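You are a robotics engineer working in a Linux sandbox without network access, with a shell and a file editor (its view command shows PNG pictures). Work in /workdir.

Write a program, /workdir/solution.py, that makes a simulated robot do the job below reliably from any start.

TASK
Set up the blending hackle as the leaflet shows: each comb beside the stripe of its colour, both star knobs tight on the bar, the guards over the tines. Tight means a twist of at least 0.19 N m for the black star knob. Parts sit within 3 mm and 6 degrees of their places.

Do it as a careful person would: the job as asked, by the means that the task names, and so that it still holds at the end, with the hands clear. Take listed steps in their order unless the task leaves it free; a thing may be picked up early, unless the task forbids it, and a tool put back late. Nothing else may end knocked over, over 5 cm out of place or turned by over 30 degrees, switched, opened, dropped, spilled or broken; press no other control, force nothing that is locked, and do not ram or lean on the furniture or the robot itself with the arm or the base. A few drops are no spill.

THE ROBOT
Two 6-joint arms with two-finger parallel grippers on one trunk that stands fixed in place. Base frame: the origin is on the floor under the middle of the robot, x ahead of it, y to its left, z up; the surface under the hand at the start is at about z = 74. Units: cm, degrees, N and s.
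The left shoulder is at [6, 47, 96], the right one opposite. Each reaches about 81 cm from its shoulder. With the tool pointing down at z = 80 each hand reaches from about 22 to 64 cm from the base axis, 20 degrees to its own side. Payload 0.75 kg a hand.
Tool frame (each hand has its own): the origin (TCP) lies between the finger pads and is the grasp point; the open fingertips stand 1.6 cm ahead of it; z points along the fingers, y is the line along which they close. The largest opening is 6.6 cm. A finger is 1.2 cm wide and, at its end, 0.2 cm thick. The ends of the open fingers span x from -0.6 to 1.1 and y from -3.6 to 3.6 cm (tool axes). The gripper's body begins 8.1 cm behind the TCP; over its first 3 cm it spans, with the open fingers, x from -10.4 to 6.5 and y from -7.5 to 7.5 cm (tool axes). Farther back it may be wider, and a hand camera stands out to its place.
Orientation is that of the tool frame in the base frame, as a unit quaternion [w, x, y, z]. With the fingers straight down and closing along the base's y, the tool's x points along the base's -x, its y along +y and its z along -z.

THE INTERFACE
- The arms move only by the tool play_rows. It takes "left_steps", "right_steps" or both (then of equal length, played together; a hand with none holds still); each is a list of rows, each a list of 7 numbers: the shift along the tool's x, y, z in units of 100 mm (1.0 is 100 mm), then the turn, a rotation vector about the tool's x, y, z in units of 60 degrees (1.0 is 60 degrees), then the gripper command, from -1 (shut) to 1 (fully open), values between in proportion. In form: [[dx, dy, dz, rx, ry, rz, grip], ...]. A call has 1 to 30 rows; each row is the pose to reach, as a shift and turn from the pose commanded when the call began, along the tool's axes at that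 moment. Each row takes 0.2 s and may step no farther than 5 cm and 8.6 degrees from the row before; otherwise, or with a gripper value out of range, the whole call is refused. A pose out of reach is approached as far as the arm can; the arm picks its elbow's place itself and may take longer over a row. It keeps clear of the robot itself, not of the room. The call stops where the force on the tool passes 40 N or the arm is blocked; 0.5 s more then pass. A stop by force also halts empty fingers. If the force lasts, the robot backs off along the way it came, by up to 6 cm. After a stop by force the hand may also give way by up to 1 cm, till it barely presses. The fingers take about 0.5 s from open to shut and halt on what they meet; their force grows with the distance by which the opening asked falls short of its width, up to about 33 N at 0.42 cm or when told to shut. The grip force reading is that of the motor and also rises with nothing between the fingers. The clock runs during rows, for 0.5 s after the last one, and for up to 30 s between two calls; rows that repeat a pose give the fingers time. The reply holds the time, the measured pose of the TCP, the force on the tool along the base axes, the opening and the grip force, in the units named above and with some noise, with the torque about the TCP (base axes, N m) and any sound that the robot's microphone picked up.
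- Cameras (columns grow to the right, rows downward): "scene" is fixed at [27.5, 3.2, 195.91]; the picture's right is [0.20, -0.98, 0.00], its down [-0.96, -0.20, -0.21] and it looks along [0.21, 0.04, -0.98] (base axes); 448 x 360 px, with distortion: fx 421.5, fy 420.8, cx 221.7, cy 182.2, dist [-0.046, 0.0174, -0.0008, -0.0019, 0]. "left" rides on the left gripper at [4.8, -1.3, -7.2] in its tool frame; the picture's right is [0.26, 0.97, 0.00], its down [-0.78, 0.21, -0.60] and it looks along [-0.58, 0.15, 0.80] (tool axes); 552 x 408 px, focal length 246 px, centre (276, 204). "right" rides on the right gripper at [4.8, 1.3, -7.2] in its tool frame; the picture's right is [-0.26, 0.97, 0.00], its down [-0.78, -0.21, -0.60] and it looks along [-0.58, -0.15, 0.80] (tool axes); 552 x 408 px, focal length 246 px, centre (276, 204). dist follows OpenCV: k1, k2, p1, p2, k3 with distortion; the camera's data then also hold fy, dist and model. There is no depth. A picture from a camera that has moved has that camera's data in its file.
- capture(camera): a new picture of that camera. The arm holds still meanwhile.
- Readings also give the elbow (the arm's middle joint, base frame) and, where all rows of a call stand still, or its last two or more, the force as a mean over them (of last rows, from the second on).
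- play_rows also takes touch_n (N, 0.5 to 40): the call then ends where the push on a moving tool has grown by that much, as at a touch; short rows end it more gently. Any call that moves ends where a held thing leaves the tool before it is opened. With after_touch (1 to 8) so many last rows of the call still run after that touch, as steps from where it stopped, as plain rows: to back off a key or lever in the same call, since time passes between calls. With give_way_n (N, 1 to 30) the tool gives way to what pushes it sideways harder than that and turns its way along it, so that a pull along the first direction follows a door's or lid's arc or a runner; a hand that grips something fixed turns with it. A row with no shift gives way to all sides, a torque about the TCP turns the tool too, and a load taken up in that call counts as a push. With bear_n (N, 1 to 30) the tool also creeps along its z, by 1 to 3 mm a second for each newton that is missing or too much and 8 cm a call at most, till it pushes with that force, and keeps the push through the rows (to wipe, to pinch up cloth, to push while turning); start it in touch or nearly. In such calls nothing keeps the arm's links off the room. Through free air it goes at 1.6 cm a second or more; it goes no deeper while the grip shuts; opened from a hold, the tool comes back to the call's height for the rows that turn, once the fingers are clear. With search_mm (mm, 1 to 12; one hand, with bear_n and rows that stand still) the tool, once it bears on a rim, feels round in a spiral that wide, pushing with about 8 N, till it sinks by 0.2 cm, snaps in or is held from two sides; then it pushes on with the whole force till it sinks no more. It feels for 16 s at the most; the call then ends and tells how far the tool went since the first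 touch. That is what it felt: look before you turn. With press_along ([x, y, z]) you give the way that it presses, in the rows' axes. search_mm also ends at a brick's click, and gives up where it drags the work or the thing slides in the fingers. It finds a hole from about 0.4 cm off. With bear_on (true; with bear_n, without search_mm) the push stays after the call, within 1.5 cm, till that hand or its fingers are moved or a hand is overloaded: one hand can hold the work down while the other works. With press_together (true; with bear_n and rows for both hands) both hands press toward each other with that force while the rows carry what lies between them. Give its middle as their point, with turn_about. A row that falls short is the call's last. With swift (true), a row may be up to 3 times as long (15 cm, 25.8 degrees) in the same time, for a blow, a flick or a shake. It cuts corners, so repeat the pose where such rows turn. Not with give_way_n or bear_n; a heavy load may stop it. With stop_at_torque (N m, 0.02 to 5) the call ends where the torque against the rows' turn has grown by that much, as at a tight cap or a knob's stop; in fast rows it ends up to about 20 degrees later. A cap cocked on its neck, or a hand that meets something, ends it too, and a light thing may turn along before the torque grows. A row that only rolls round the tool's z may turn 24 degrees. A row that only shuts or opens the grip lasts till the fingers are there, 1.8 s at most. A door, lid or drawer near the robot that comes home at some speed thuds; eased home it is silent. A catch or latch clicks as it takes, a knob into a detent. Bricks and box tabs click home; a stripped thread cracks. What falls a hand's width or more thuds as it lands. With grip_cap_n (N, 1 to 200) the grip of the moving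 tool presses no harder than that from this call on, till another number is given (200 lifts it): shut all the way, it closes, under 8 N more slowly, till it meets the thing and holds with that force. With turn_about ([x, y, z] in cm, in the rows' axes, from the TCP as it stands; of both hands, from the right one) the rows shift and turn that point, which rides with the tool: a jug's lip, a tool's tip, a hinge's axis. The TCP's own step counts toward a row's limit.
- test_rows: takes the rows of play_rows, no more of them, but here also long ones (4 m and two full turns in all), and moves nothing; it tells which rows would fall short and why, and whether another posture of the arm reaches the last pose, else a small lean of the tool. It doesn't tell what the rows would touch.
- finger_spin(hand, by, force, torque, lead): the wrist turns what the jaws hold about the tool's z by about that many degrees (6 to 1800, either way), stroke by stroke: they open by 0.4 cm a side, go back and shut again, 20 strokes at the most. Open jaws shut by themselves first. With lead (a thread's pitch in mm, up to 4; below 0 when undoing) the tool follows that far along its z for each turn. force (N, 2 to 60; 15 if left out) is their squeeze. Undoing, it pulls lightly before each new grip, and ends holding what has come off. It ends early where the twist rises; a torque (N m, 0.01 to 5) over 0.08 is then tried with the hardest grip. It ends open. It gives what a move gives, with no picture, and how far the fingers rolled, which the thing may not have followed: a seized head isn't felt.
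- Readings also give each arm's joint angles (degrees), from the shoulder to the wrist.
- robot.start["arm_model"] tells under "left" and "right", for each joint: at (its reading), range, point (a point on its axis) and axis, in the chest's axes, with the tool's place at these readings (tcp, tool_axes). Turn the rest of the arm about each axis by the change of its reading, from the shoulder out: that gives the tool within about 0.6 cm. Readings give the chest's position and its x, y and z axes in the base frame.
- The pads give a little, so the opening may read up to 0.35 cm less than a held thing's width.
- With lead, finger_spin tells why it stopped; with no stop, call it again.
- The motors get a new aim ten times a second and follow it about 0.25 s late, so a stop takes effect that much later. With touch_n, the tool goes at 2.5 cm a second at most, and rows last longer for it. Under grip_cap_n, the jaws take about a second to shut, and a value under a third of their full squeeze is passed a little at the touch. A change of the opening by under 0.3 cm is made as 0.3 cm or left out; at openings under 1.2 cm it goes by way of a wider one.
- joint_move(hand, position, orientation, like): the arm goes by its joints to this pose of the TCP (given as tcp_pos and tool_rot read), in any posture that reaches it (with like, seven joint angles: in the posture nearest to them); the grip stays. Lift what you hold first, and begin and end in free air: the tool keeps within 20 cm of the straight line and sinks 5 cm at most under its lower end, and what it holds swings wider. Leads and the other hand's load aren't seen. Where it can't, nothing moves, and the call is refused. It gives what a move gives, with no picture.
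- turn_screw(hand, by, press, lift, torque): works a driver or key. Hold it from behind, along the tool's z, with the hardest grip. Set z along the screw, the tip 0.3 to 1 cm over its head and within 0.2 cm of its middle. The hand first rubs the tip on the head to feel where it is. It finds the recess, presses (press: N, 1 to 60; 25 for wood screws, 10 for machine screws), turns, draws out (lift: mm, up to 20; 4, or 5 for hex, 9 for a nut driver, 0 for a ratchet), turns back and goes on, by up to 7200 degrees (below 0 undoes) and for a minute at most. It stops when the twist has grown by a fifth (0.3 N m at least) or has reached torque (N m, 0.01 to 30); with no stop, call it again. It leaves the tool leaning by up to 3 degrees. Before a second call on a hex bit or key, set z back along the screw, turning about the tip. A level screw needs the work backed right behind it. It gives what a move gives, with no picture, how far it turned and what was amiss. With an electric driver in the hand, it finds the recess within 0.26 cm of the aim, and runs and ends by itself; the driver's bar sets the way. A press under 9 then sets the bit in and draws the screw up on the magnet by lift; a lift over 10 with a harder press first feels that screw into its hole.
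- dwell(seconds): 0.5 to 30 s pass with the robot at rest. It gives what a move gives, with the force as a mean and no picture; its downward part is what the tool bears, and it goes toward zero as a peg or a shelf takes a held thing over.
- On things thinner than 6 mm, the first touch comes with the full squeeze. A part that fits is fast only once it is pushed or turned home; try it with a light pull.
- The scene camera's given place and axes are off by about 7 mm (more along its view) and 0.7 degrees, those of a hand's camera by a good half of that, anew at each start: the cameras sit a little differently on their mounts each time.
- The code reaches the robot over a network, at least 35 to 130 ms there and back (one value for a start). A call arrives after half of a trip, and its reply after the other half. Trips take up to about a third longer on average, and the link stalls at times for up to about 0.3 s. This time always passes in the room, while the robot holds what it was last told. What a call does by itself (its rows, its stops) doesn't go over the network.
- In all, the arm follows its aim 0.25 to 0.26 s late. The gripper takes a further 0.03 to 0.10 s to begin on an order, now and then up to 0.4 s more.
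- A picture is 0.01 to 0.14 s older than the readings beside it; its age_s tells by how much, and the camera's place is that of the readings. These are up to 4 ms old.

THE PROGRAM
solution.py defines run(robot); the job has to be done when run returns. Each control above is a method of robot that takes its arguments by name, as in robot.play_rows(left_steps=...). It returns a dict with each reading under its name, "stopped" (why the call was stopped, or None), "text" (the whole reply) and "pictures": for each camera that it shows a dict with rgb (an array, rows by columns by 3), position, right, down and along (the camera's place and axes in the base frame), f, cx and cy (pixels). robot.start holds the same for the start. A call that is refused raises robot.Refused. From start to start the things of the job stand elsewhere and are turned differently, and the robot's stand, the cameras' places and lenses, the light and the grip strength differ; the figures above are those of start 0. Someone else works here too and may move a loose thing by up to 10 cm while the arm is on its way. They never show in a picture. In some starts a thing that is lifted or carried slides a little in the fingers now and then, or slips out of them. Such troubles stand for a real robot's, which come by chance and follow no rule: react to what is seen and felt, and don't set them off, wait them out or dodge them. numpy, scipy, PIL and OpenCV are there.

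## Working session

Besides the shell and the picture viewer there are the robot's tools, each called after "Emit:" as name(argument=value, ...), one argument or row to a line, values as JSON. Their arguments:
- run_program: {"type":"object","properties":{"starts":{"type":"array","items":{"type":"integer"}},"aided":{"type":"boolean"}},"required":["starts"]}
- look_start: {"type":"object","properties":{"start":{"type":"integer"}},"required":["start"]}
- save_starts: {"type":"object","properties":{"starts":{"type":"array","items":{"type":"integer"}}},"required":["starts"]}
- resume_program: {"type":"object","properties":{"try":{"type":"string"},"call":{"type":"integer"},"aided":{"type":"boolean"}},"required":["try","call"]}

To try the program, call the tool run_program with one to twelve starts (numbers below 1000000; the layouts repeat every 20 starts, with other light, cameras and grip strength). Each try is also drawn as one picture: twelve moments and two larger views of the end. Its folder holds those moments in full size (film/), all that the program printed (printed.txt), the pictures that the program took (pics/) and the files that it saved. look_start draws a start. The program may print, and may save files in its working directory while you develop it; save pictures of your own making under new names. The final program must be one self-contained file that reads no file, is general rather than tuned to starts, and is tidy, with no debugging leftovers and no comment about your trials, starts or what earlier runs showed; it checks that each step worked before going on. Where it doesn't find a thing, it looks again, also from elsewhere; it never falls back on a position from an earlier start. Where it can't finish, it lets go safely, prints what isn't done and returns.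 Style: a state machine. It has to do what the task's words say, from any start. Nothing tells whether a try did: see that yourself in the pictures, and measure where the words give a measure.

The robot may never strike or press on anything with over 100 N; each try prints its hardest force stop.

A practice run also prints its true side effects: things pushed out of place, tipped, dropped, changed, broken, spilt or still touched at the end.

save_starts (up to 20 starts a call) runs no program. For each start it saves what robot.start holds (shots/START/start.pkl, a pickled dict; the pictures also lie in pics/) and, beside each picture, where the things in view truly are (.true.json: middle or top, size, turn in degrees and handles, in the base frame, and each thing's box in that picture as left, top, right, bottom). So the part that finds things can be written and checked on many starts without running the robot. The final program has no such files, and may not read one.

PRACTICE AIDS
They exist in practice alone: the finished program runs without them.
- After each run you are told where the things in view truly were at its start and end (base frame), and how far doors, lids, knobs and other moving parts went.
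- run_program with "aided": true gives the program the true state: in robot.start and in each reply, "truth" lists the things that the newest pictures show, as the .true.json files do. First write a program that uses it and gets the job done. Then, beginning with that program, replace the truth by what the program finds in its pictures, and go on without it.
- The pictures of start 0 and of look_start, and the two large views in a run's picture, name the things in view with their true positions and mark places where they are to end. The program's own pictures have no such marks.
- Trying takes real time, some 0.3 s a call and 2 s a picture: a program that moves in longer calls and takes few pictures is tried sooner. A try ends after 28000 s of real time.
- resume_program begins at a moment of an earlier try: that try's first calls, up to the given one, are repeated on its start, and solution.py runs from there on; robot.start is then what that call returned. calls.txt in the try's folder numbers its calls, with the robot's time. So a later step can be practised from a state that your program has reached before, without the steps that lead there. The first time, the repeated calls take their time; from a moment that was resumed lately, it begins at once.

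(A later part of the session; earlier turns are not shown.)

```bash
cd /workdir && cat src/40_parts.py src/50_room.py
```

```text
# ------------------------------------------------------------------ the parts

RED_CHANNEL, GREEN_CHANNEL = np.array([1.0, 0, 0]), np.array([0, 1.0, 0])
WARM = np.array([1.0, 0, -1.0])

# The block's frame: origin in the middle of its top, x along it, the blue stripe towards +y.
BLOCK_TOP, BLOCK_LENGTH, BLOCK_WIDTH = 77.6, 29.0, 9.6
POCKET_X, POCKET_Y, POCKET_DEPTH = (-6.75, -2.25, 2.25, 6.75), 1.7, 1.2
STUD_X, STUD_TOP, STRIPE_Y = 12.2, 2.1, 3.76
BLOCK_ROWS = [(0, 0, BLOCK_LENGTH, BLOCK_WIDTH, RED_CHANNEL, 1), (0, STRIPE_Y, 17.56, 0.88, RED_CHANNEL, -1),
              (0, -STRIPE_Y, 17.56, 0.88, GREEN_CHANNEL, -1),
              *[(x, POCKET_Y, 4.1, 1.91, RED_CHANNEL, -1) for x in POCKET_X],
              *[(x, -POCKET_Y, 4.1, 1.91, GREEN_CHANNEL, -1) for x in POCKET_X]]
WOOD = box(BLOCK_LENGTH, BLOCK_WIDTH, -2.65, 0)
TRAY_TOP, TRAY_FLOOR, TRAY_SIZE, TRAY_RIM = 75.3, 74.6, np.array([33.9, 26.0]), 0.52


def block_model(eye):
    sides = outline_rows([WOOD], eye, WARM)
    return np.vstack([sides[sides[:, 2] < -0.1], *(rectangle_rows(x, y, 0, length, width, colour, eye, sign)
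                                                   for x, y, length, width, colour, sign in BLOCK_ROWS)])


def tray_model(eye):
    (length, width), rim = TRAY_SIZE, TRAY_RIM
    outer = outline_rows([box(length, width, TABLE - TRAY_TOP, 0)], eye, WARM)
    rows = [outer]
    for axis, side in itertools.product((0, 1), (1, -1)):
        inward, half = -side * np.eye(3)[axis], np.r_[TRAY_SIZE / 2 - rim, 0]
        middle, along = -inward * half, np.eye(3)[1 - axis] * half
        middle[2] = TRAY_FLOOR - TRAY_TOP if inward @ (eye - middle) > 0 else 0
        rows.append(edge_rows(middle - along, middle + along, inward, WARM, eye))
    return np.vstack(rows)


def search_block(views):
    plan = Plan((16, -36), (78, 32), 0.4)
    top = [(0, 0, BLOCK_LENGTH, BLOCK_WIDTH, 1.0), (0, STRIPE_Y, 18, 0.9, -1), (0, -STRIPE_Y, 18, 0.9, -1)]
    around = [(0, 0, BLOCK_LENGTH + 6, BLOCK_WIDTH + 6, 1.0), (0, 0, BLOCK_LENGTH, BLOCK_WIDTH, -1.0)]
    layers = [(plan.layer(views, "wood", BLOCK_TOP), top), (plan.layer(views, "table", BLOCK_TOP), around),
              (plan.layer(views, "blue", BLOCK_TOP), [(0, STRIPE_Y, 18, 0.9, 4)]),
              (plan.layer(views, "red", BLOCK_TOP), [(0, -STRIPE_Y, 18, 0.9, 4)])]
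    return [flat(x, y, BLOCK_TOP, yaw) for _, x, y, yaw in plan.search(layers, np.arange(-180, 180, 4), 3)]


def with_blue_left(view, block):
    """The block's pose, turned round if its bluer stripe lies on the wrong side."""
    warmth = []
    for y in (STRIPE_Y, -STRIPE_Y):
        points = apply(block, np.linspace((-8, y, 0), (8, y, 0), 33))
        colours = view.sample(view.rgb, view.project(points))[view.shows(points)] + 8
        warmth.append(np.log(colours[:, 0] / colours[:, 2]).mean() if len(colours) else 0.4)
    return block if warmth[0] < warmth[1] else block @ turn(z=180)


def search_tray(views, side):
    plan = Plan((15, side * 35 - 35), (85, side * 35 + 35), 0.4)
    length, width = TRAY_SIZE
    rim = [(0, 0, length + 0.6, width + 0.6, 2), (0, 0, length - 1.8, width - 1.8, -2)]
    inner = [(0, 0, length - 2, width - 2, 1), (0, 0, length - 7, width - 7, -1)]
    outer = [(0, 0, length + 6, width + 6, 1), (0, 0, length + 1, width + 1, -1)]
    layers = [(plan.layer(views, shade, TRAY_TOP), shape) for shade, shape in
              (("wood", rim), ("grey", inner), ("table", outer))]
    score, x, y, yaw = plan.search(layers, np.arange(-24, 25, 2))[0]
    return score, flat(x, y, TRAY_TOP, yaw)


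# A comb's frame: origin between the tines where the fingertips take it, x along the row of tines.
COMB_GRIP, COMB_HEIGHT = 6.7, 9.2
COMB_COLOURS = {"blue": np.array([0.5, -1.5, 1.0]), "red": np.array([0.8, -1.6, 0.8])}
COMB_CORE = [box(3.76, 1.56, 0.12 - COMB_GRIP, 1.1 - COMB_GRIP), box(3.76, 0.66, 1.09 - COMB_GRIP, 3.1 - COMB_GRIP)]
COMB_SUNK = [box(3.8, 1.6, 1.1 - COMB_GRIP, 1.15 - COMB_GRIP), box(3.82, 0.62, 1.14 - COMB_GRIP, 3.2 - COMB_GRIP)]
COMB_BODIES = [box(4.05, 0.95, 1.2 - COMB_GRIP, 3.25 - COMB_GRIP), box(4.05, 1.85, -COMB_GRIP, 1.25 - COMB_GRIP),
               box(3.7, 0.32, 3.25 - COMB_GRIP, COMB_HEIGHT - COMB_GRIP)]


def comb_model(colour, core=COMB_CORE):
    def model(eye):
        rows = outline_rows(core, eye, COMB_COLOURS[colour], rounding=0.12, spacing=0.007)
        enter, leave = COMB_BODIES[2].pierce(eye, rows[:, :3])
        return rows[enter > leave]
    return model


def comb_search(colour):
    def search(views, low, high):
        plan = Plan(low, high, 0.2)
        layer = plan.layer(views, colour, TRAY_FLOOR + 0.3, TRAY_FLOOR + 1.4, TRAY_FLOOR + 2.5, unseen=-1)
        shape = [(0, 0, 4, 0.9, 1.0), (0, 0, 4.8, 2.2, -0.15)]
        return [flat(x, y, TRAY_FLOOR + COMB_GRIP, yaw)
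                for score, x, y, yaw in plan.search([(layer, shape)], np.arange(0, 180, 10), 6, (3, 2)) if score > -0.3]
    return search


# The frames of the bar, a guard and a knob: origin in the middle of the top, x along the part or through a lobe.
BAR_LENGTH, BAR_WIDTH, BAR_HEIGHT = 27.2, 2.3, 1.2
GUARD_LENGTH, GUARD_WIDTH, GUARD_HEIGHT = 19.2, 1.6, 2.6
KNOB_RADIUS, KNOB_HEIGHT = 1.343, 1.8
BAR_BODIES, BAR_CORE = [box(BAR_LENGTH, BAR_WIDTH, -BAR_HEIGHT, 0)], [box(27.14, 2.24, -1.15, 0)]
GUARD_BODIES = [box(GUARD_LENGTH, GUARD_WIDTH, -GUARD_HEIGHT, 0)]
KNOB_BODIES = [Convex(np.vstack([ring(KNOB_RADIUS, z, 6, phase) for z in (-1.09, -0.08) for phase in (6.2, -6.2)]
                                + [ring(1.23, 0, 12, 15)])), prism(0.68, -KNOB_HEIGHT, -1.08, 12)]


def bar_model(eye):
    holes = [circle_rows(x, 0.39, GREY, eye, False) for x in (STUD_X, -STUD_X)]
    return np.vstack([outline_rows(BAR_CORE, eye, GREY, False), crease_rows(BAR_CORE, eye, GREY), *holes])


def guard_model(eye):
    return np.vstack([outline_rows(GUARD_BODIES, eye, GREY, False), crease_rows(GUARD_BODIES, eye, GREY)])


def knob_model(eye):
    rows = [outline_rows(KNOB_BODIES, eye, -GREY, spacing=0.007)]
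    if unit(eye)[2] > 0.2:
        rows.append(circle_rows(0, 0.338, -GREY, eye))
    return np.vstack(rows)


def disc(radius):
    return cv2.getStructuringElement(cv2.MORPH_ELLIPSE, (2 * int(radius) + 1,) * 2)


def search_bar(views, low, high):
    plan = Plan(low, high, 0.3)
    light, wood, table = (plan.layer(views, shade, TABLE + 2) for shade in ("light", "wood", "table"))
    ridge = np.sqrt(cv2.morphologyEx(light, cv2.MORPH_TOPHAT, disc(2.4 / plan.cell))) - np.maximum(wood, table) / 2
    strip = [(0, 0, BAR_LENGTH, BAR_WIDTH, 1.3), (0, 0, BAR_LENGTH + 4, BAR_WIDTH + 1.5, -0.3)]
    return [flat(x, y, TABLE + 2, yaw) for _, x, y, yaw in plan.search([(ridge, strip)], np.arange(0, 180, 3), 5)]


def search_guards(views, low, high):
    plan = Plan(low, high, 0.25)
    wood = plan.layer(views, "wood", TRAY_TOP + 0.6, TRAY_TOP + 1.5, unseen=-1)
    light = plan.layer(views, "light", TRAY_TOP + 2, unseen=-1)
    ridge = np.sqrt(cv2.morphologyEx(light, cv2.MORPH_TOPHAT, disc(2 / plan.cell))) + 0.3 * wood
    strip = [(0, 0, GUARD_LENGTH, GUARD_WIDTH, 2), (0, 0, GUARD_LENGTH + 3, GUARD_WIDTH + 1.8, -0.8)]
    return [flat(x, y, TRAY_TOP + GUARD_HEIGHT, yaw)
            for _, x, y, yaw in plan.search([(ridge, strip)], np.arange(0, 180, 3), 6, (9, 2))]


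def search_knobs(views, low, high):
    """Spots from which it gets lighter in all directions."""
    plan, spots = Plan(low, high, 0.2), 0
    for view in views:
        light = np.log(cv2.GaussianBlur(plan.layer([view], "light", TRAY_FLOOR + 1.3), (0, 0), 1) + 1.4)
        light[plan.layer([view], "free", TRAY_FLOOR + 1.3) < 0.5] = np.nan
        rises = [np.subtract(*(ndimage.shift(light, radius * way, order=0, cval=np.nan) for radius in (1.9, 0.9)))
                 for way in ring(1 / plan.cell, 0, 12)[:, :2]]
        near = 1 / (1 + (np.linalg.norm(plan.grid - view.eye[:2], axis=2) / 30) ** 4)
        spots = spots + near * np.maximum(np.clip(np.nan_to_num(rises) / 0.2, -1, 1).mean(0), 0) ** 3
    return [flat(x, y, TRAY_FLOOR + KNOB_HEIGHT, 0)
            for score, x, y, _ in plan.search([(spots, [(0, 0, 0.6, 0.6, 1)])], [0], 4) if score > 0.35]


def search_edge(views):
    """Where the table begins."""
    plan = Plan((12, -45), (48, 45), 0.25)
    table = np.sum([np.clip(plan.layer([view], "table", TABLE), -0.3, 1) for view in views], (0, 2))
    rise = np.convolve(table, np.repeat([1, -1], 8), "same")
    return plan.grid[8 + rise[8:-8].argmax(), 0, 0] - plan.cell / 2


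def level(pose):
    return flat(*pose[:3, 3], yaw_of(pose))


def toppled(pose):
    return tilt_of(pose) > 25


class Kind:
    """A sort of thing: its shape, how it is found and fitted in pictures, and how the fingers take it.

    variants are other first guesses for a fit; width is what the shut fingers read on it, depth how far
    under its origin their tips go, and play how much it shifts in them as they shut."""

    symmetry = 180  # the turn about its upright that leaves it the same
    turns = (0, 180)  # the turns about its upright from which the fingers take it
    falls = ()  # the turns that take it from upright to the ways in which it lies once it has toppled

    def __init__(self, name, colour, bodies, model, search=None, variants=(), width=0.0, depth=0.0, play=()):
        self.name, self.colour, self.bodies, self.model, self.search = name, colour, bodies, model, search
        self.variants, self.width, self.depth, self.play = [np.eye(4), *variants], width, depth, play
        self.seated_model = model
        self.skin = np.vstack([np.linspace(a, b, int(np.linalg.norm(b - a) / 0.7) + 2)
                               for body in bodies for a, b, _, _ in body.edges])
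        self.size, self.height = np.ptp(self.skin, axis=0), -self.skin[:, 2].min()
        self.middle = bodies[0].corners.mean(0)
        self.opening = width + 1.4

    def bottom(self, pose):
        return apply(pose, self.skin)[:, 2].min()

    def lying(self, pose, fall):
        """Its pose on the same spot of the same ground, turned from upright by the fall."""
        result = shift(*apply(pose, self.middle)) @ fall @ shift(*-self.middle)
        return shift(z=self.bottom(pose) - self.bottom(result)) @ result

    def grasps(self, lean, x=0.0):
        """Tool poses in the thing's frame."""
        return [turn(z=angle) @ hand_pose((x, 0, -self.depth), 0, lean) for angle in self.turns]

    def righting_grasps(self, pose):
        """For a toppled thing: tool poses in its frame that close along the axis about which it fell."""
        upward, tilt = np.degrees(np.arctan2(pose[2, 1], pose[2, 0])), tilt_of(pose)
        return [shift(*self.middle) @ turn(z=upward) @ turn(y=tilt - lean) @ hand_pose((0, 0, -0.4), heading)
                for heading, most in ((0, LEANS[1]), (180, -LEANS[0])) for lean in np.linspace(0, min(most, tilt), 5)]

    def squared(self, hold):
        """A pose in the tool's frame after the flat pads have shut on the thing and set it straight."""
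        tips = TIPS[:3, 3]
        pinched = apply(inverse(hold), tips) * [1, 0, 1] if self.symmetry == 180 else self.middle
        up = unit(hold[:3, 2] * [1, 0, 1])
        along = unit(np.cross(hold[:3, 1] * (1 if self.symmetry < 180 else [0, 1, 0]), up))
        result = frame(np.c_[along, np.cross(up, along), up], apply(hold, pinched) * [1, 0, 1])
        return result @ shift(*-pinched)

    def tint(self, view, pose, screens):
        """From -1 to 1: how well the picture has this kind's colour where the pose puts it."""
        inside = view.cover([(pose, self.bodies[:1])]) & (view.shade("free") > 0) & ~view.cover(screens)
        return view.shade(self.colour)[inside].mean() if inside.any() else -0.5

    def fit(self, view, guess, reaches, screens=(), variants=None):
        """Fits a loose thing of this kind near the guess. Edges round another colour don't count."""
        sigma = [1.5, 1.5, 0.7, 3, 3, min(20, 120 / self.size[0])]
        guesses = [guess @ variant for variant in self.variants[:variants]]
        fit = best_fit([view], self.model, guesses, sigma, reaches, screens, 0.9)
        if self.tint(view, fit.pose, screens) < -0.7:
            fit.share = 0.0
        return fit

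    def fit_seated(self, view, place, screens):
        return fit_pose([view], self.seated_model, place, [0.05, 0.05, 0.05, 0.3, 0.3, 0.5], (3, 2, 1.5), screens)


class KnobKind(Kind):
    symmetry, turns = 60, range(0, 360, 15)
    falls = [turn(z=bearing) @ turn(y=tilt) @ turn(z=bearing) for tilt in (47, 90) for bearing in range(0, 360, 30)]
    falls += [turn(y=180)]

    def fit_seated(self, view, place, screens):
        """It may be turned any way, and be anywhere on its thread."""
        guesses = [place @ shift(z=z) @ turn(z=angle) for z in (0, 0.4, -0.4) for angle in (0, 20, 40)]
        return best_fit([view], self.model, guesses, [0.1, 0.1, 0.2, 1, 1, 20], (6, 4, 3, 2, 1.5), screens, 0.75)


class CombKind(Kind):
    def __init__(self, colour):
        super().__init__(colour + " comb", colour, COMB_BODIES, comb_model(colour), comb_search(colour),
                         (turn(z=25), turn(z=-25)), 0.17, 0.0, (0.15, 0.08, 0.2, 0.8, 2, 1))
        self.seated_model = comb_model(colour, COMB_SUNK)

    def fit_seated(self, view, place, screens):
        """An empty pocket has much the same edges, so the colour counts too."""
        fit = super().fit_seated(view, place, screens)
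        fit.share *= self.tint(view, fit.pose, screens) > -0.4
        return fit


BLOCK = Kind("block", "wood", [box(BLOCK_LENGTH, BLOCK_WIDTH, TABLE - BLOCK_TOP, -0.02)], block_model)
TRAY = Kind("tray", "grey", [box(*TRAY_SIZE, TABLE - TRAY_TOP, 0)], tray_model)
BLUE_COMB, RED_COMB = CombKind("blue"), CombKind("red")
LENGTHWISE = [shift(x) for x in (0.8, -0.8, 2.2, -2.2)]
BAR = Kind("bar", "grey", BAR_BODIES, bar_model, search_bar, LENGTHWISE, 2.26, 0.75, (0.3, 0.5, 0.5, 2, 3, 3))
GUARD = Kind("guard", "wood", GUARD_BODIES, guard_model, search_guards, LENGTHWISE, 1.5, 1.1, (0.3, 0.3, 0.3, 2, 3, 3))
KNOB = KnobKind("knob", "black", KNOB_BODIES, knob_model, search_knobs,
                [turn(z=20), turn(z=40), *(turn(z=72 * k) @ shift(x=0.8) for k in range(5))], 2.5, 0.75,
                (0.3, 0.3, 0.15, 3, 3, 15))

# Where the parts belong, in the block's frame and in the leaflet's order.
TINE_TOP, GUARD_ROOF = COMB_HEIGHT - POCKET_DEPTH, 0.7
SEATS = {BLUE_COMB: [shift(x, POCKET_Y, COMB_GRIP - POCKET_DEPTH) for x in POCKET_X],
         RED_COMB: [shift(x, -POCKET_Y, COMB_GRIP - POCKET_DEPTH) for x in POCKET_X],
         BAR: [shift(z=BAR_HEIGHT)],
         KNOB: [shift(x, 0, BAR_HEIGHT + KNOB_HEIGHT) for x in (STUD_X, -STUD_X)],
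         GUARD: [shift(0, y, TINE_TOP + GUARD_ROOF) for y in (POCKET_Y, -POCKET_Y)]}


class Part:
    """A part with its pose: in the base frame while it is loose, in the block's frame once it is fitted."""

    def __init__(self, kind, pose):
        self.kind, self.pose = kind, pose


# ------------------------------------------------------------------ what is where

WIDE, NEAR = (12, 9, 6, 4, 3, 2, 1.5), (6, 4, 3, 2, 1.5)  # how far, in pixels, the rounds of a fit look for edges
WORK_DEPTH = 35.0  # things are put no farther than this behind the table's edge
GROUND = Plan((10, -80), (90, 70), 0.25)
LOOKOUTS = [((29, 35, 106), 0, 10), ((42, 52, 104), -90, 0), ((42, 35, 104), -90, 0), ((38, 17, 104), -90, 5)]


def lookout(arm, number, survey=0):
    """Where a hand looks from; each further survey does so from somewhere else."""
    point, heading, lean = LOOKOUTS[number]
    swing = np.sin(2.0 * survey)
    point = np.add(point, [4 * swing, 3 * np.sin(3.7 * survey), -3 * abs(swing)])
    return hand_pose(point * [1, arm.side, 1], (heading + 12 * swing) * arm.side, lean)


class Room:
    """The table and the things on it, as the hand cameras have shown them."""

    def __init__(self, robot):
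        self.arms = self.left, self.right = Arm(robot, "left"), Arm(robot, "right")
        self.calibration = Calibration(self.arms)
        self.edge = self.block = self.bare = None
        self.surveys = 0
        self.trays, self.loose, self.fitted = {}, [], []

    def things(self, but=()):
        """Pose and kind of all that rests on the table, leaving out the given parts and kinds."""
        found = [(pose, TRAY, None) for pose in self.trays.values()] + [(p.pose, p.kind, p) for p in self.loose]
        if self.block is not None:
            found += [(self.block, BLOCK, None)] + [(self.block @ p.pose, p.kind, p) for p in self.fitted]
        return [(pose, kind) for pose, kind, part in found if kind not in but and (part is None or part not in but)]

    def screens(self, but=()):
        held = [(arm.pose @ arm.hold, arm.part.kind) for arm in self.arms if arm.part and arm.part not in but]
        return [(pose, kind.bodies) for pose, kind in self.things([TRAY, *but]) + held]

    def obstacles(self, but=()):
        return np.vstack([apply(pose, kind.skin) for pose, kind in self.things(but)])

    def open_ground(self, but=(), bare=False):
        """A function that tells how far level points, given as complex numbers, lie from the things.

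        With bare, all that was not seen to be the table's bare top counts as a thing too."""
        free = self.bare.copy() if bare else np.ones_like(self.bare)
        for pose, kind in self.things(but):
            GROUND.paint(free, apply(pose, kind.skin), 0)
        gaps = GROUND.cell * np.subtract(*(cv2.distanceTransform(mask, cv2.DIST_L2, 5) for mask in (free, 1 - free)))
        return lambda points: gaps[GROUND.cells(points.real, points.imag)]

    def free_spots(self, kind, wish):
        """Poses in which a part can stand free on the table; the roomiest and nearest to the wish first."""
        steps, half = np.arange(-25.0, 26.0), (kind.size[0] - kind.size[1]) / 2
        offsets, gap, spots = np.add.outer(steps, 1j * steps).ravel(), self.open_ground(bare=True), []
        centres = complex(*wish[:2, 3]) + offsets
        for yaw in (0, 8, -8, 16, -16):
            spine = np.linspace(-half, half, 2 + int(2 * half)) * np.exp(1j * np.radians(yaw_of(wish) + yaw))
            room = gap(centres[:, None] + spine).min(1) - kind.size[1] / 2
            cost = np.abs(offsets) + 0.15 * abs(yaw) + 6 * np.maximum(2.0 - room, 0)
            spots += [(cost[k], flat(centres[k].real, centres[k].imag, TABLE + kind.height, yaw_of(wish) + yaw))
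                      for k in np.argsort(cost + 1e3 * (room < 0.4))[:80] if room[k] >= 0.4]
        return [pose for _, pose in sorted(spots, key=lambda spot: spot[0])]

    def see_block(self, view):
        """Finds the block in the view. Gives its pose as this view has it, or None."""
        screens, fit = self.screens([BLOCK]), None
        if self.block is not None:
            fit = fit_pose([view], block_model, self.block, [1, 1, 0.5, 2, 2, 3], NEAR, screens)
            if fit.share < 0.75:
                fit = fit_pose([view], block_model, self.block, [2, 2, 1, 3, 3, 5], (16, *WIDE), screens)
        searched = fit is None or fit.share < 0.7
        if searched:
            fit = best_fit([view], block_model, search_block([view]), [3, 3, 1.5, 4, 4, 8], WIDE)
            fit = fit_pose([view], block_model, with_blue_left(view, fit.pose), [1, 1, 1, 3, 3, 3], NEAR, screens)
        if fit.share < 0.7 or fit.count < (40 if searched else 12):
            return None
        if "block" not in self.calibration.marks:
            self.calibration.add("block", flat(*fit.pose[:2, 3], BLOCK_TOP, yaw_of(fit.pose)))
        self.calibration.loosen("block", 0.03, 0.07)
        seen = self.calibration.update("block", view, fit)
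        self.block = self.calibration.place("block")
        return fit_pose([view], block_model, seen, [0.5, 0.5, 0.2, 0.2, 0.2, 1], (2, 1.5),
                        self.screens([BLOCK]), self.block).pose

    def see_tray(self, view, side):
        name, sigma, fit = f"tray {side}", [3, 3, 1.5, 3, 3, 5], None
        if side in self.trays:
            fit = fit_pose([view], tray_model, self.trays[side], sigma, WIDE)
        if fit is None or fit.share < 0.6:
            fit = fit_pose([view], tray_model, search_tray([view], side)[1], sigma, WIDE)
        if fit.share > 0.6 and fit.count > 40:
            if side not in self.trays:
                self.calibration.add(name, flat(*fit.pose[:2, 3], TRAY_TOP, yaw_of(fit.pose)))
            self.calibration.update(name, view, fit)
            self.trays[side] = self.calibration.place(name)

    def look_round(self):
        """Looks over the whole table from both sides, finds the block and the trays anew and gives the views."""
        views = []
        for number in range(len(LOOKOUTS)):
            last = number == len(LOOKOUTS) - 1
            for arms in ([[arm] for arm in self.arms] if last else [self.arms]):
                drive({arm: arm.route([lookout(arm, number, self.surveys)], straight=False) for arm in arms})
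                for arm in arms:
                    views.append(arm.view())
                    if number == 0 and self.edge is None:
                        arm.balance(views[-1])
                    if not last:
                        self.see_tray(views[-1], arm.side)
                    if number > 0:
                        self.see_block(views[-1])
                    if last:
                        arm.go(lookout(arm, number - 1), straight=False)
        self.surveys += 1
        if self.block is None:
            raise Trouble("the block is not to be seen")
        self.trays = {side: self.calibration.place(f"tray {side}") for side in self.trays}
        for view in views:
            view.move_to(view.arm.pose_at(view.angles) @ view.arm.mount)
        self.edge = self.edge or search_edge(views)
        return views

    def take_stock(self, views):
        """Finds the bare ground and the loose parts in the views."""
        known, self.loose = self.loose, []
        for view in views:
            view.hide(self.screens())
        self.bare = (GROUND.layer(views, "table", TABLE, unseen=-1) > -0.3).astype(np.uint8)
        GROUND.paint(self.bare, apply(self.block, box(BLOCK_LENGTH + 4, BLOCK_WIDTH + 4, 0, 1).corners), 1)
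        self.bare = cv2.morphologyEx(self.bare, cv2.MORPH_CLOSE, disc(1 / GROUND.cell))
        self.bare[GROUND.grid[..., 0] < self.edge + 0.5] = 0
        for kind in (BLUE_COMB, RED_COMB, BAR, GUARD, KNOB):
            parts = self.spot(kind, views, [part.pose for part in known if part.kind is kind])
            self.loose += parts
            for view in views:
                view.hide([(part.pose, kind.bodies) for part in parts])

    def spot(self, kind, views, hints=()):
        """The loose parts of a kind that these views show. They are also looked for where the hints put them."""
        fits, wanted = [], len(self.empty_seats(kind))
        for guess in [*hints, *kind.search(views, (self.edge + 0.5, -66), (self.edge + 46, 58))] if wanted else ():
            points = apply(guess, kind.model(np.array([0.0, 10.0, 30.0]))[:, :3])
            ranked = sorted(views, key=lambda v: -v.shows(points).mean() / np.linalg.norm(v.eye - guess[:3, 3]))
            fits.append(max((kind.fit(view, guess, NEAR) for view in ranked[:3]), key=Fit.worth))
        parts = []
        for fit in sorted(fits, key=Fit.worth, reverse=True):
            middle = apply(fit.pose, [kind.skin.mean(0)])
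            if fit.share > 0.55 and fit.count > 12 and not any(
                    body.distance(apply(inverse(part.pose), middle))[0] < 0.8 for part in parts for body in kind.bodies):
                parts.append(Part(kind, fit.pose if kind.falls and toppled(fit.pose) else level(fit.pose)))
        return parts[:wanted]

    def sitter(self, kind, seat):
        return next((part for part in self.fitted if part.kind is kind and apart(seat, part.pose) < 1), None)

    def empty_seats(self, kind):
        return [seat for seat in SEATS[kind] if not self.sitter(kind, seat)]
```

```bash
cd /workdir && cat src/20_vision.py src/60_tow.py
```

```text
# ------------------------------------------------------------------ pictures and edge fitting

GREY = np.array([0.3, 0.5, 0.2])


class View:
    """A picture without distortion, its camera's pose and the bodies that may hide things in it."""

    def __init__(self, picture, pose, gains=1.0):
        self.f, self.centre = picture["f"], np.array([picture["cx"], picture["cy"]])
        rgb = np.ascontiguousarray(picture["rgb"])
        if picture.get("dist") is not None:
            lens, ideal = (np.array([[self.f, 0, self.centre[0]], [0, fy, self.centre[1]], [0, 0, 1]])
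                           for fy in (picture.get("fy", self.f), self.f))
            rgb = cv2.undistort(rgb, lens, np.array(picture["dist"], float), None, ideal)
        self.rgb = np.minimum(rgb * gains, 255 * np.min(gains)).astype(np.float32)
        self.size = np.array(rgb.shape[1::-1])
        self.pose = pose
        self.screens = []
        self.shades = {}

    @property
    def eye(self):
        return self.pose[:3, 3]

    def move_to(self, pose):
        change = pose @ inverse(self.pose)
        self.pose, self.screens = pose, [(change @ place, bodies) for place, bodies in self.screens]

    def hide(self, screens):
        self.screens, self.shades = self.screens + screens, {}

    def project(self, points):
        local = apply(inverse(self.pose), points)
        depth = local[..., 2:]
        return np.where(depth > 0.3, self.f * local[..., :2] / np.maximum(depth, 0.3) + self.centre, -1e4)

    def rays(self, pixels):
        pixels = (np.asarray(pixels, float) - self.centre) / self.f
        return np.concatenate([pixels, np.ones_like(pixels[..., :1])], -1) @ self.pose[:3, :3].T

    def on_level(self, pixels, z):
        rays = self.rays(pixels)
        return self.eye + rays * (z - self.eye[2]) / np.minimum(rays[..., 2:], -1e-3)

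    def inside(self, pixels, border=3):
        return ((pixels >= border) & (pixels <= self.size - 1 - border)).all(-1)

    def sample(self, image, pixels):
        maps = pixels.astype(np.float32).reshape(len(pixels), -1, 2)
        values = cv2.remap(image, maps, None, cv2.INTER_LINEAR, borderMode=cv2.BORDER_REPLICATE)
        return values.reshape(pixels.shape[:-1] + image.shape[2:])

    def shows(self, points, screens=()):
        """Which points lie in the picture with no known body before them."""
        shown = self.inside(self.project(points))
        for pose, bodies in [*self.screens, *screens]:
            back = inverse(pose)
            eye, local = apply(back, self.eye), apply(back, points)
            for body in bodies:
                enter, leave = body.pierce(eye, local)
                shown &= ~((enter < leave) & (enter < 0.995) & (leave > 0))
        return shown

    def cover(self, screens):
        """A mask of the pixels that these bodies cover."""
        mask = np.zeros(self.rgb.shape[:2], np.uint8)
        for pose, bodies in screens:
            for body in bodies:
                pixels = self.project(apply(pose, body.corners))
                pixels = pixels[pixels[:, 0] > -1e4]
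                if len(pixels) > 2:
                    hull = cv2.convexHull((pixels * 4).round().astype(np.int32))
                    cv2.fillConvexPoly(mask, hull, 1, shift=2)
        return mask > 0

    def shade(self, name):
        """A map from -1 to 1 of how well each pixel has the named colour."""
        if not self.shades:
            logs = np.log(cv2.GaussianBlur(self.rgb, (0, 0), 0.7) + 8)
            warm, green = logs[..., 0] - logs[..., 2], logs[..., 1] - (logs[..., 0] + logs[..., 2]) / 2
            light = np.exp(logs @ GREY.astype(np.float32))
            red = ramp(green, -0.13, -0.27) * ramp(warm, 0.25, 0.45)
            plain = ramp(np.abs(warm), 0.26, 0.14)
            table = plain * ramp(green, 0.035, 0.065)
            self.shades = {"red": red, "blue": ramp(warm, -0.15, -0.4), "wood": ramp(warm, 0.2, 0.38) * (1 - red),
                           "table": table, "grey": plain - table, "black": ramp(light, 135, 95) * plain,
                           "light": ramp(light, 40, 280), "free": ~self.cover(self.screens)}
        return 2 * self.shades[name].astype(np.float32) - 1


def ramp(values, none, full):
    return np.clip((values - none) / (full - none), 0, 1)


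class Plan:
    """A level grid over the table on which pictures are laid out and shapes are looked for."""

    def __init__(self, low, high, cell):
        self.cell = cell
        self.grid = np.stack(np.meshgrid(*(np.arange(a, b, cell) for a, b in zip(low, high)), indexing="ij"), -1)

    def cells(self, x, y):
        return tuple(np.clip((values - low) / self.cell + 0.5, 0, count - 1).astype(int)
                     for values, low, count in zip((x, y), self.grid[0, 0], self.grid.shape))

    def paint(self, layer, points, value):
        """Fills the points' hull, as seen from above."""
        rows, columns = self.cells(points[:, 0], points[:, 1])
        cv2.fillConvexPoly(layer, cv2.convexHull(np.c_[columns, rows].astype(np.int32)), value)

    def layer(self, views, shade, *levels, unseen=0.0):
        """How well the upright column over each cell has the shade, mainly by the nearest views that show it."""
        total, weights = 1e-9 * unseen, 1e-9
        for view in views:
            values = []
            for z in levels:
                points = np.dstack([self.grid, np.full(self.grid.shape[:2], z)])
                pixels = view.project(points)
                known = view.inside(pixels, 1) & (view.sample(view.shade("free"), pixels) > 0)
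                values.append(np.where(known, view.sample(view.shade(shade), pixels), np.nan))
            weight = np.isfinite(values).mean(0) ** 2 * (30 / np.linalg.norm(points - view.eye, axis=2)) ** 5
            total, weights = total + weight * np.nan_to_num(np.fmin.reduce(values)), weights + weight
        return (total / weights).astype(np.float32)

    def search(self, layers, yaws, count=1, gaps=(2.5, 2.5)):
        """The best places (score, x, y, yaw) of a shape: for each layer, rectangles (x, y, length, width, weight).

        They lie at least the gaps apart, along the shape or across it."""
        reach = max(np.hypot(abs(x) + length / 2, abs(y) + width / 2)
                    for _, shape in layers for x, y, length, width, _ in shape)
        steps = np.arange(-int(reach / self.cell) - 1, int(reach / self.cell) + 2) * self.cell
        spots = np.stack(np.meshgrid(steps, steps, indexing="ij"), -1)
        scores = []
        for yaw in yaws:
            u, v = np.moveaxis(spots @ turn(z=yaw)[:2, :2], -1, 0)
            kernels = [sum(weight * ramp(length / 2 - np.abs(u - x), -self.cell / 2, self.cell / 2)
                           * ramp(width / 2 - np.abs(v - y), -self.cell / 2, self.cell / 2)
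                           for x, y, length, width, weight in shape) for _, shape in layers]
            scores.append(sum(cv2.filter2D(layer, -1, kernel, borderType=cv2.BORDER_CONSTANT)
                              for (layer, _), kernel in zip(layers, kernels)) / np.abs(kernels).sum())
        best, which, found = np.max(scores, 0), np.argmax(scores, 0), []
        for _ in range(count):
            cell = np.unravel_index(best.argmax(), best.shape)
            found.append((best[cell], *self.grid[cell], yaws[which[cell]]))
            best[(np.abs((self.grid - self.grid[cell]) @ turn(z=found[-1][3])[:2, :2]) < gaps).all(2)] = -9
        return found


def edge_rows(a, b, outward, colour, eye, signed=True, spacing=0.013):
    """Samples along an edge, evenly spaced as the eye sees it: point, tangent, outward way, colour weights, sign flag.

    The weighted colour falls in the outward way, or, without a sign, just changes."""
    tangent = unit(np.subtract(b, a, dtype=float))
    margin = min(0.12, np.linalg.norm(np.subtract(b, a)) / 4)
    a, b = a + margin * tangent, b - margin * tangent
    near, far = np.linalg.norm(a - eye), np.linalg.norm(b - eye)
    count = int(np.clip(np.linalg.norm((a - eye) / near - (b - eye) / far) / spacing, 1, 60) + 0.5)
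    even = (np.arange(count) + 0.5) / count
    along = even * near / (even * near + (1 - even) * far)
    return np.c_[a + along[:, None] * (b - a), np.tile(np.r_[tangent, outward, colour, signed], (count, 1))]


def rectangle_rows(x, y, z, length, width, colour, eye, sign=1.0):
    corners = np.array([[1, 1, 0], [-1, 1, 0], [-1, -1, 0], [1, -1, 0]]) * [length / 2, width / 2, 0]
    return np.vstack([edge_rows(a + [x, y, z], b + [x, y, z], sign * unit(a + b), colour, eye)
                      for a, b in zip(corners, np.roll(corners, -1, 0))])


def circle_rows(x, radius, colour, eye, signed=True):
    """Samples round a level circle."""
    count = int(np.clip(600 * radius / np.linalg.norm(eye - [x, 0, 0]), 4, 24))
    outward = ring(1.0, 0.0, count)
    return np.c_[outward * radius + [x, 0, 0], np.cross([0, 0, 1], outward), outward,
                 np.tile(np.r_[colour, signed], (count, 1))]


def outline_rows(bodies, eye, colour, signed=True, rounding=0.0, spacing=0.013):
    """Samples along the silhouette of a union of convex bodies with rounded edges."""
    found = [np.zeros((0, 13))]
    for body in bodies:
        for a, b, first, second in body.edges:
            if (first @ (eye - a) > 0) == (second @ (eye - a) > 0):
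                continue
            outward = unit(np.cross(b - a, a - eye))
            outward *= np.sign(outward @ (first + second))
            rows = edge_rows(a, b, outward, colour, eye, signed, spacing)
            for other in bodies:
                if other is not body:
                    enter, leave = other.pierce(eye, rows[:, :3] + 0.03 * outward)
                    rows = rows[enter > leave]
            rows[:, :3] += rounding * outward
            found.append(rows)
    return np.vstack(found)


def crease_rows(bodies, eye, colour, signed=False):
    """Samples along the visible edges between two visible faces; the upper face is the inner side."""
    found = [np.zeros((0, 13))]
    for body in bodies:
        for a, b, first, second in body.edges:
            if min(first @ unit(eye - a), second @ unit(eye - a)) < 0.12:
                continue
            outward = (second - first) * (1 if first[2] > second[2] else -1)
            rows = edge_rows(a, b, unit(outward), colour, eye, signed)
            for other in bodies:
                if other is not body:
                    enter, leave = other.pierce(eye, rows[:, :3] + 0.02 * (first + second))
                    rows = rows[(enter > leave) | (enter > 1)]
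            found.append(rows)
    return np.vstack(found)


def match_edges(view, pose, rows, reach, contrast):
    """For each sample: its pixel, its normal in the picture, how far along that the edge lies, and if one does."""
    points = apply(pose, rows[:, :3])
    pixels = view.project(points)
    tangent = unit(view.project(points + 0.01 * rows[:, 3:6] @ pose[:3, :3].T) - pixels)
    normal = tangent[:, ::-1] * [-1, 1]
    outward = view.project(points + 0.01 * rows[:, 6:9] @ pose[:3, :3].T) - pixels
    normal *= np.where((outward * normal).sum(1) < 0, -1, 1)[:, None]
    steps = np.arange(-reach - 1.0, reach + 1.01, 0.5)
    line = pixels[:, None] + steps[:, None] * normal[:, None]
    colours = sum(view.sample(view.rgb, line + side * tangent[:, None]) for side in (-1, 0, 1)) / 3
    fall = colours[:, :-2] - colours[:, 2:]
    slope = np.where(rows[:, 12:] > 0, (fall * rows[:, None, 9:12]).sum(2), 0.6 * np.linalg.norm(fall, axis=2))
    middle, steps = slope[:, 1:-1], steps[2:-2]
    peaks = (middle >= slope[:, :-2]) & (middle > slope[:, 2:]) & (middle > contrast)
    score = peaks * np.sqrt(np.abs(middle)) * np.exp(-0.5 * (steps / (0.7 * reach + 0.5)) ** 2)
    best, each = score.argmax(1), np.arange(len(rows))
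    before, peak, after = (slope[each, best + k] for k in range(3))
    offset = steps[best] + 0.25 * (before - after) / np.minimum(before - 2 * peak + after, -1e-6)
    return pixels, normal, offset, peaks[each, best]


class Fit:
    """A fitted pose, how many edge samples agree with it, how many were expected, and its covariance."""

    def __init__(self, pose, count, expected, covariance):
        self.pose, self.count, self.expected, self.covariance = pose, count, expected, covariance
        self.share = count / max(expected, 1)

    def worth(self):
        return self.count * self.share ** 2


def fit_pose(views, model, pose, sigma, reaches=(6, 4, 3, 2, 1.5), screens=(), prior=None, contrast=5.0):
    """Moves the pose till the model's edges lie on those of the views.

    model(eye) gives the edge samples; sigma tells how far the pose may stray from the prior, in its own axes."""
    prior = pose if prior is None else prior
    stiffness = 1 / np.asarray(sigma, float) ** 2
    for reach in reaches:
        slopes, offsets, expected = [np.zeros((0, 6))], [np.zeros(0)], 0
        for view in views:
            rows = model(apply(inverse(pose), view.eye))
            rows = rows[view.shows(apply(pose, rows[:, :3]), screens)]
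            if len(rows) == 0:
                continue
            pixels, normal, offset, found = match_edges(view, pose, rows, reach, contrast)
            change = [view.project(apply(moved(pose, 1e-3 * step), rows[:, :3])) - pixels for step in np.eye(6)]
            slopes.append(np.einsum("knd,nd->nk", 1e3 * np.array(change), normal)[found])
            offsets.append(offset[found])
            expected += len(rows)
        slopes, offsets = np.vstack(slopes), np.concatenate(offsets)
        step, strayed = np.zeros(6), difference(prior, pose)
        for scale in np.geomspace(reach, max(reach / 5, 0.35), 5):
            weight = 2 / (1 + ((offsets - slopes @ step) / scale) ** 2) ** 2 / max(scale, 1.0) ** 2
            information = slopes.T @ (slopes * weight[:, None]) + np.diag(stiffness)
            step = np.linalg.solve(information, slopes.T @ (weight * offsets) - stiffness * strayed)
        pose = moved(pose, step)
    count = int((np.abs(offsets - slopes @ step) < 0.8).sum())
    return Fit(pose, count, expected, np.linalg.inv(information))


def best_fit(views, model, guesses, sigma, reaches, screens=(), enough=0.85):
    """The best of the fits from several first guesses."""
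    fits = []
    for guess in guesses:
        fits.append(fit_pose(views, model, guess, sigma, reaches, screens))
        if fits[-1].share > enough and fits[-1].count > 15:
            break
    return max(fits, key=Fit.worth)


# ------------------------------------------------------------------ planning the block's way

SAFE = 87.8  # a hand and what it holds clear everything above this height
LEAN, BAR_LEAN = 12.0, 22.0  # of the fingers; leaning away from the tines keeps them off these
STROKE = 38.0  # a knob is turned from this far before the block's axis to this far past it
BAR_GRIP, GUARD_GRIP = 10.6, 5.5  # how far from their middles these are held
RELAY = 10.8  # how far behind the block's middle the hands pass things to each other


class Tow:
    """Plans the pulls on the block's studs that bring it to where both arms can work on it.

    Level points and directions are complex numbers here."""

    STEP, SWING = 2.0, 29.0  # cm of a step; how far from the pulled stud the block pivots
    OUTLINE = np.r_[np.add.outer(np.linspace(-14.7, 14.7, 25), [5j, -5j]).ravel(),
                    np.add.outer(np.linspace(-5j, 5j, 9), [14.7, -14.7]).ravel()]

    def __init__(self, room, but=()):
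        self.room, self.gap = room, room.open_ground([BLOCK, *but])

    @staticmethod
    def overreach(arm, tips, z, heading, lean=LEAN):
        back, up = (HAND + TIPS[2, 3]) * np.array([np.sin(np.radians(lean)), np.cos(np.radians(lean))])
        return np.hypot(np.abs(tips - back * heading - complex(*arm.shoulder[:2])), z + up - arm.shoulder[2]) - 58.5

    def fault(self, centre, axis):
        """By how many cm the block misses a good place for the work."""
        left, right = self.room.arms
        axis = np.where(axis.imag < 0, -axis, axis)
        outline, relay = centre[:, None] + axis[:, None] * self.OUTLINE, centre - 1j * RELAY * axis
        faults = [self.room.edge + 1.2 - outline.real.min(1), 1.2 - self.gap(outline).min(1),
                  self.overreach(right, relay, TABLE, axis, 28),
                  self.overreach(left, relay + BAR_GRIP * axis, SAFE, -axis, BAR_LEAN),
                  self.overreach(right, relay - BAR_GRIP * axis, SAFE, axis, BAR_LEAN)]
        for side in (1, -1):
            row, stroke = centre + side * 1j * POCKET_Y * axis, np.exp(side * 1j * np.radians(STROKE))
            faults += [self.overreach(left, row + POCKET_X[0] * axis, BLOCK_TOP + 7, -axis, 30),
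                       self.overreach(right, row - GUARD_GRIP * axis, SAFE + 1.5, axis),
                       self.overreach(left, centre + STUD_X * axis, BLOCK_TOP + 4, -axis * stroke),
                       self.overreach(right, centre - STUD_X * axis, BLOCK_TOP + 4, axis * stroke)]
        return np.linalg.norm(np.maximum(faults, 0), axis=0)

    def plan(self):
        """The fault that the best series of pulls leaves, and its first pull: arm, stud, heading, length."""
        block, edge = self.room.block, self.room.edge
        centre, axis = np.array([complex(*block[:2, 3])]), np.array([complex(*block[:2, 0])])
        outline = centre + axis * self.OUTLINE
        least_gap, rear = min(self.gap(outline).min() - 0.25, 0.3), max(outline.real.max() + 0.3, edge + WORK_DEPTH)
        pulls = np.array(list(itertools.product((1, -1), (1, -1), range(0, 360, 15))))
        cost, first = np.zeros(1), np.zeros((1, 4))
        fault = self.fault(centre, axis)[0]
        best = 3 * fault, fault, None
        for depth in range(5 if fault > 0.9 else 0):
            node, pull = np.divmod(np.arange(len(centre) * len(pulls)), len(pulls))
            state, reached = (centre[node], axis[node], cost[node] + 1, first[node], pulls[pull]), []
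            for length in self.STEP * np.arange(1, 9):
                centre, axis, cost, first, pull = state
                side, end, heading = pull.T
                way, stud = np.exp(1j * np.radians(heading)), centre + end * STUD_X * axis
                radial = stud - (SHOULDER[0] + 1j * side * SHOULDER[1])
                outward = (way * radial.conj()).real / np.abs(radial)
                lean = 2.8 * np.maximum(np.abs(radial) + self.STEP * np.maximum(outward, 0) - 58.5, 0)
                axis = axis * np.exp(1j * end * self.STEP * (way / axis).imag / self.SWING)
                centre = stud + self.STEP * way - end * STUD_X * axis
                outline = centre[:, None] + axis[:, None] * self.OUTLINE
                gap = self.gap(outline).min(1)
                cost = cost + self.STEP * (0.05 + 0.008 * lean * np.abs(outward) + 0.3 * np.maximum(outward, 0)
                                           + 0.15 * np.maximum(1.5 - gap, 0))
                first = first if depth else np.c_[pull, np.full(len(pull), length)]
                fine = ((lean < 32) & (lean * np.abs(outward) < 23) & (outward < 0.7) & (gap > least_gap)
                        & (centre.real > edge + 4.5) & (outline.real.min(1) > max(edge - 7, 19))
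                        & (outline.real.max(1) < rear))
                state = [values[fine] for values in (centre, axis, cost, first, pull)]
                reached.append(state)
            centre, axis, cost, first, _ = (np.concatenate(values) for values in zip(*reached))
            if len(centre) == 0:
                break
            fault = self.fault(centre, axis)
            winner = (cost + 3 * fault).argmin()
            if cost[winner] + 3 * fault[winner] < best[0]:
                best = cost[winner] + 3 * fault[winner], fault[winner], first[winner]
            order = np.argsort(cost + 0.6 * fault)
            cells = np.c_[centre.real / 1.2, centre.imag / 1.2, np.angle(axis ** 2, deg=True) / 9][order].round()
            keep = order[np.sort(np.unique(cells, axis=0, return_index=True)[1])[:500]]
            centre, axis, cost, first = centre[keep], axis[keep], cost[keep], first[keep]
        return best[1:]
```

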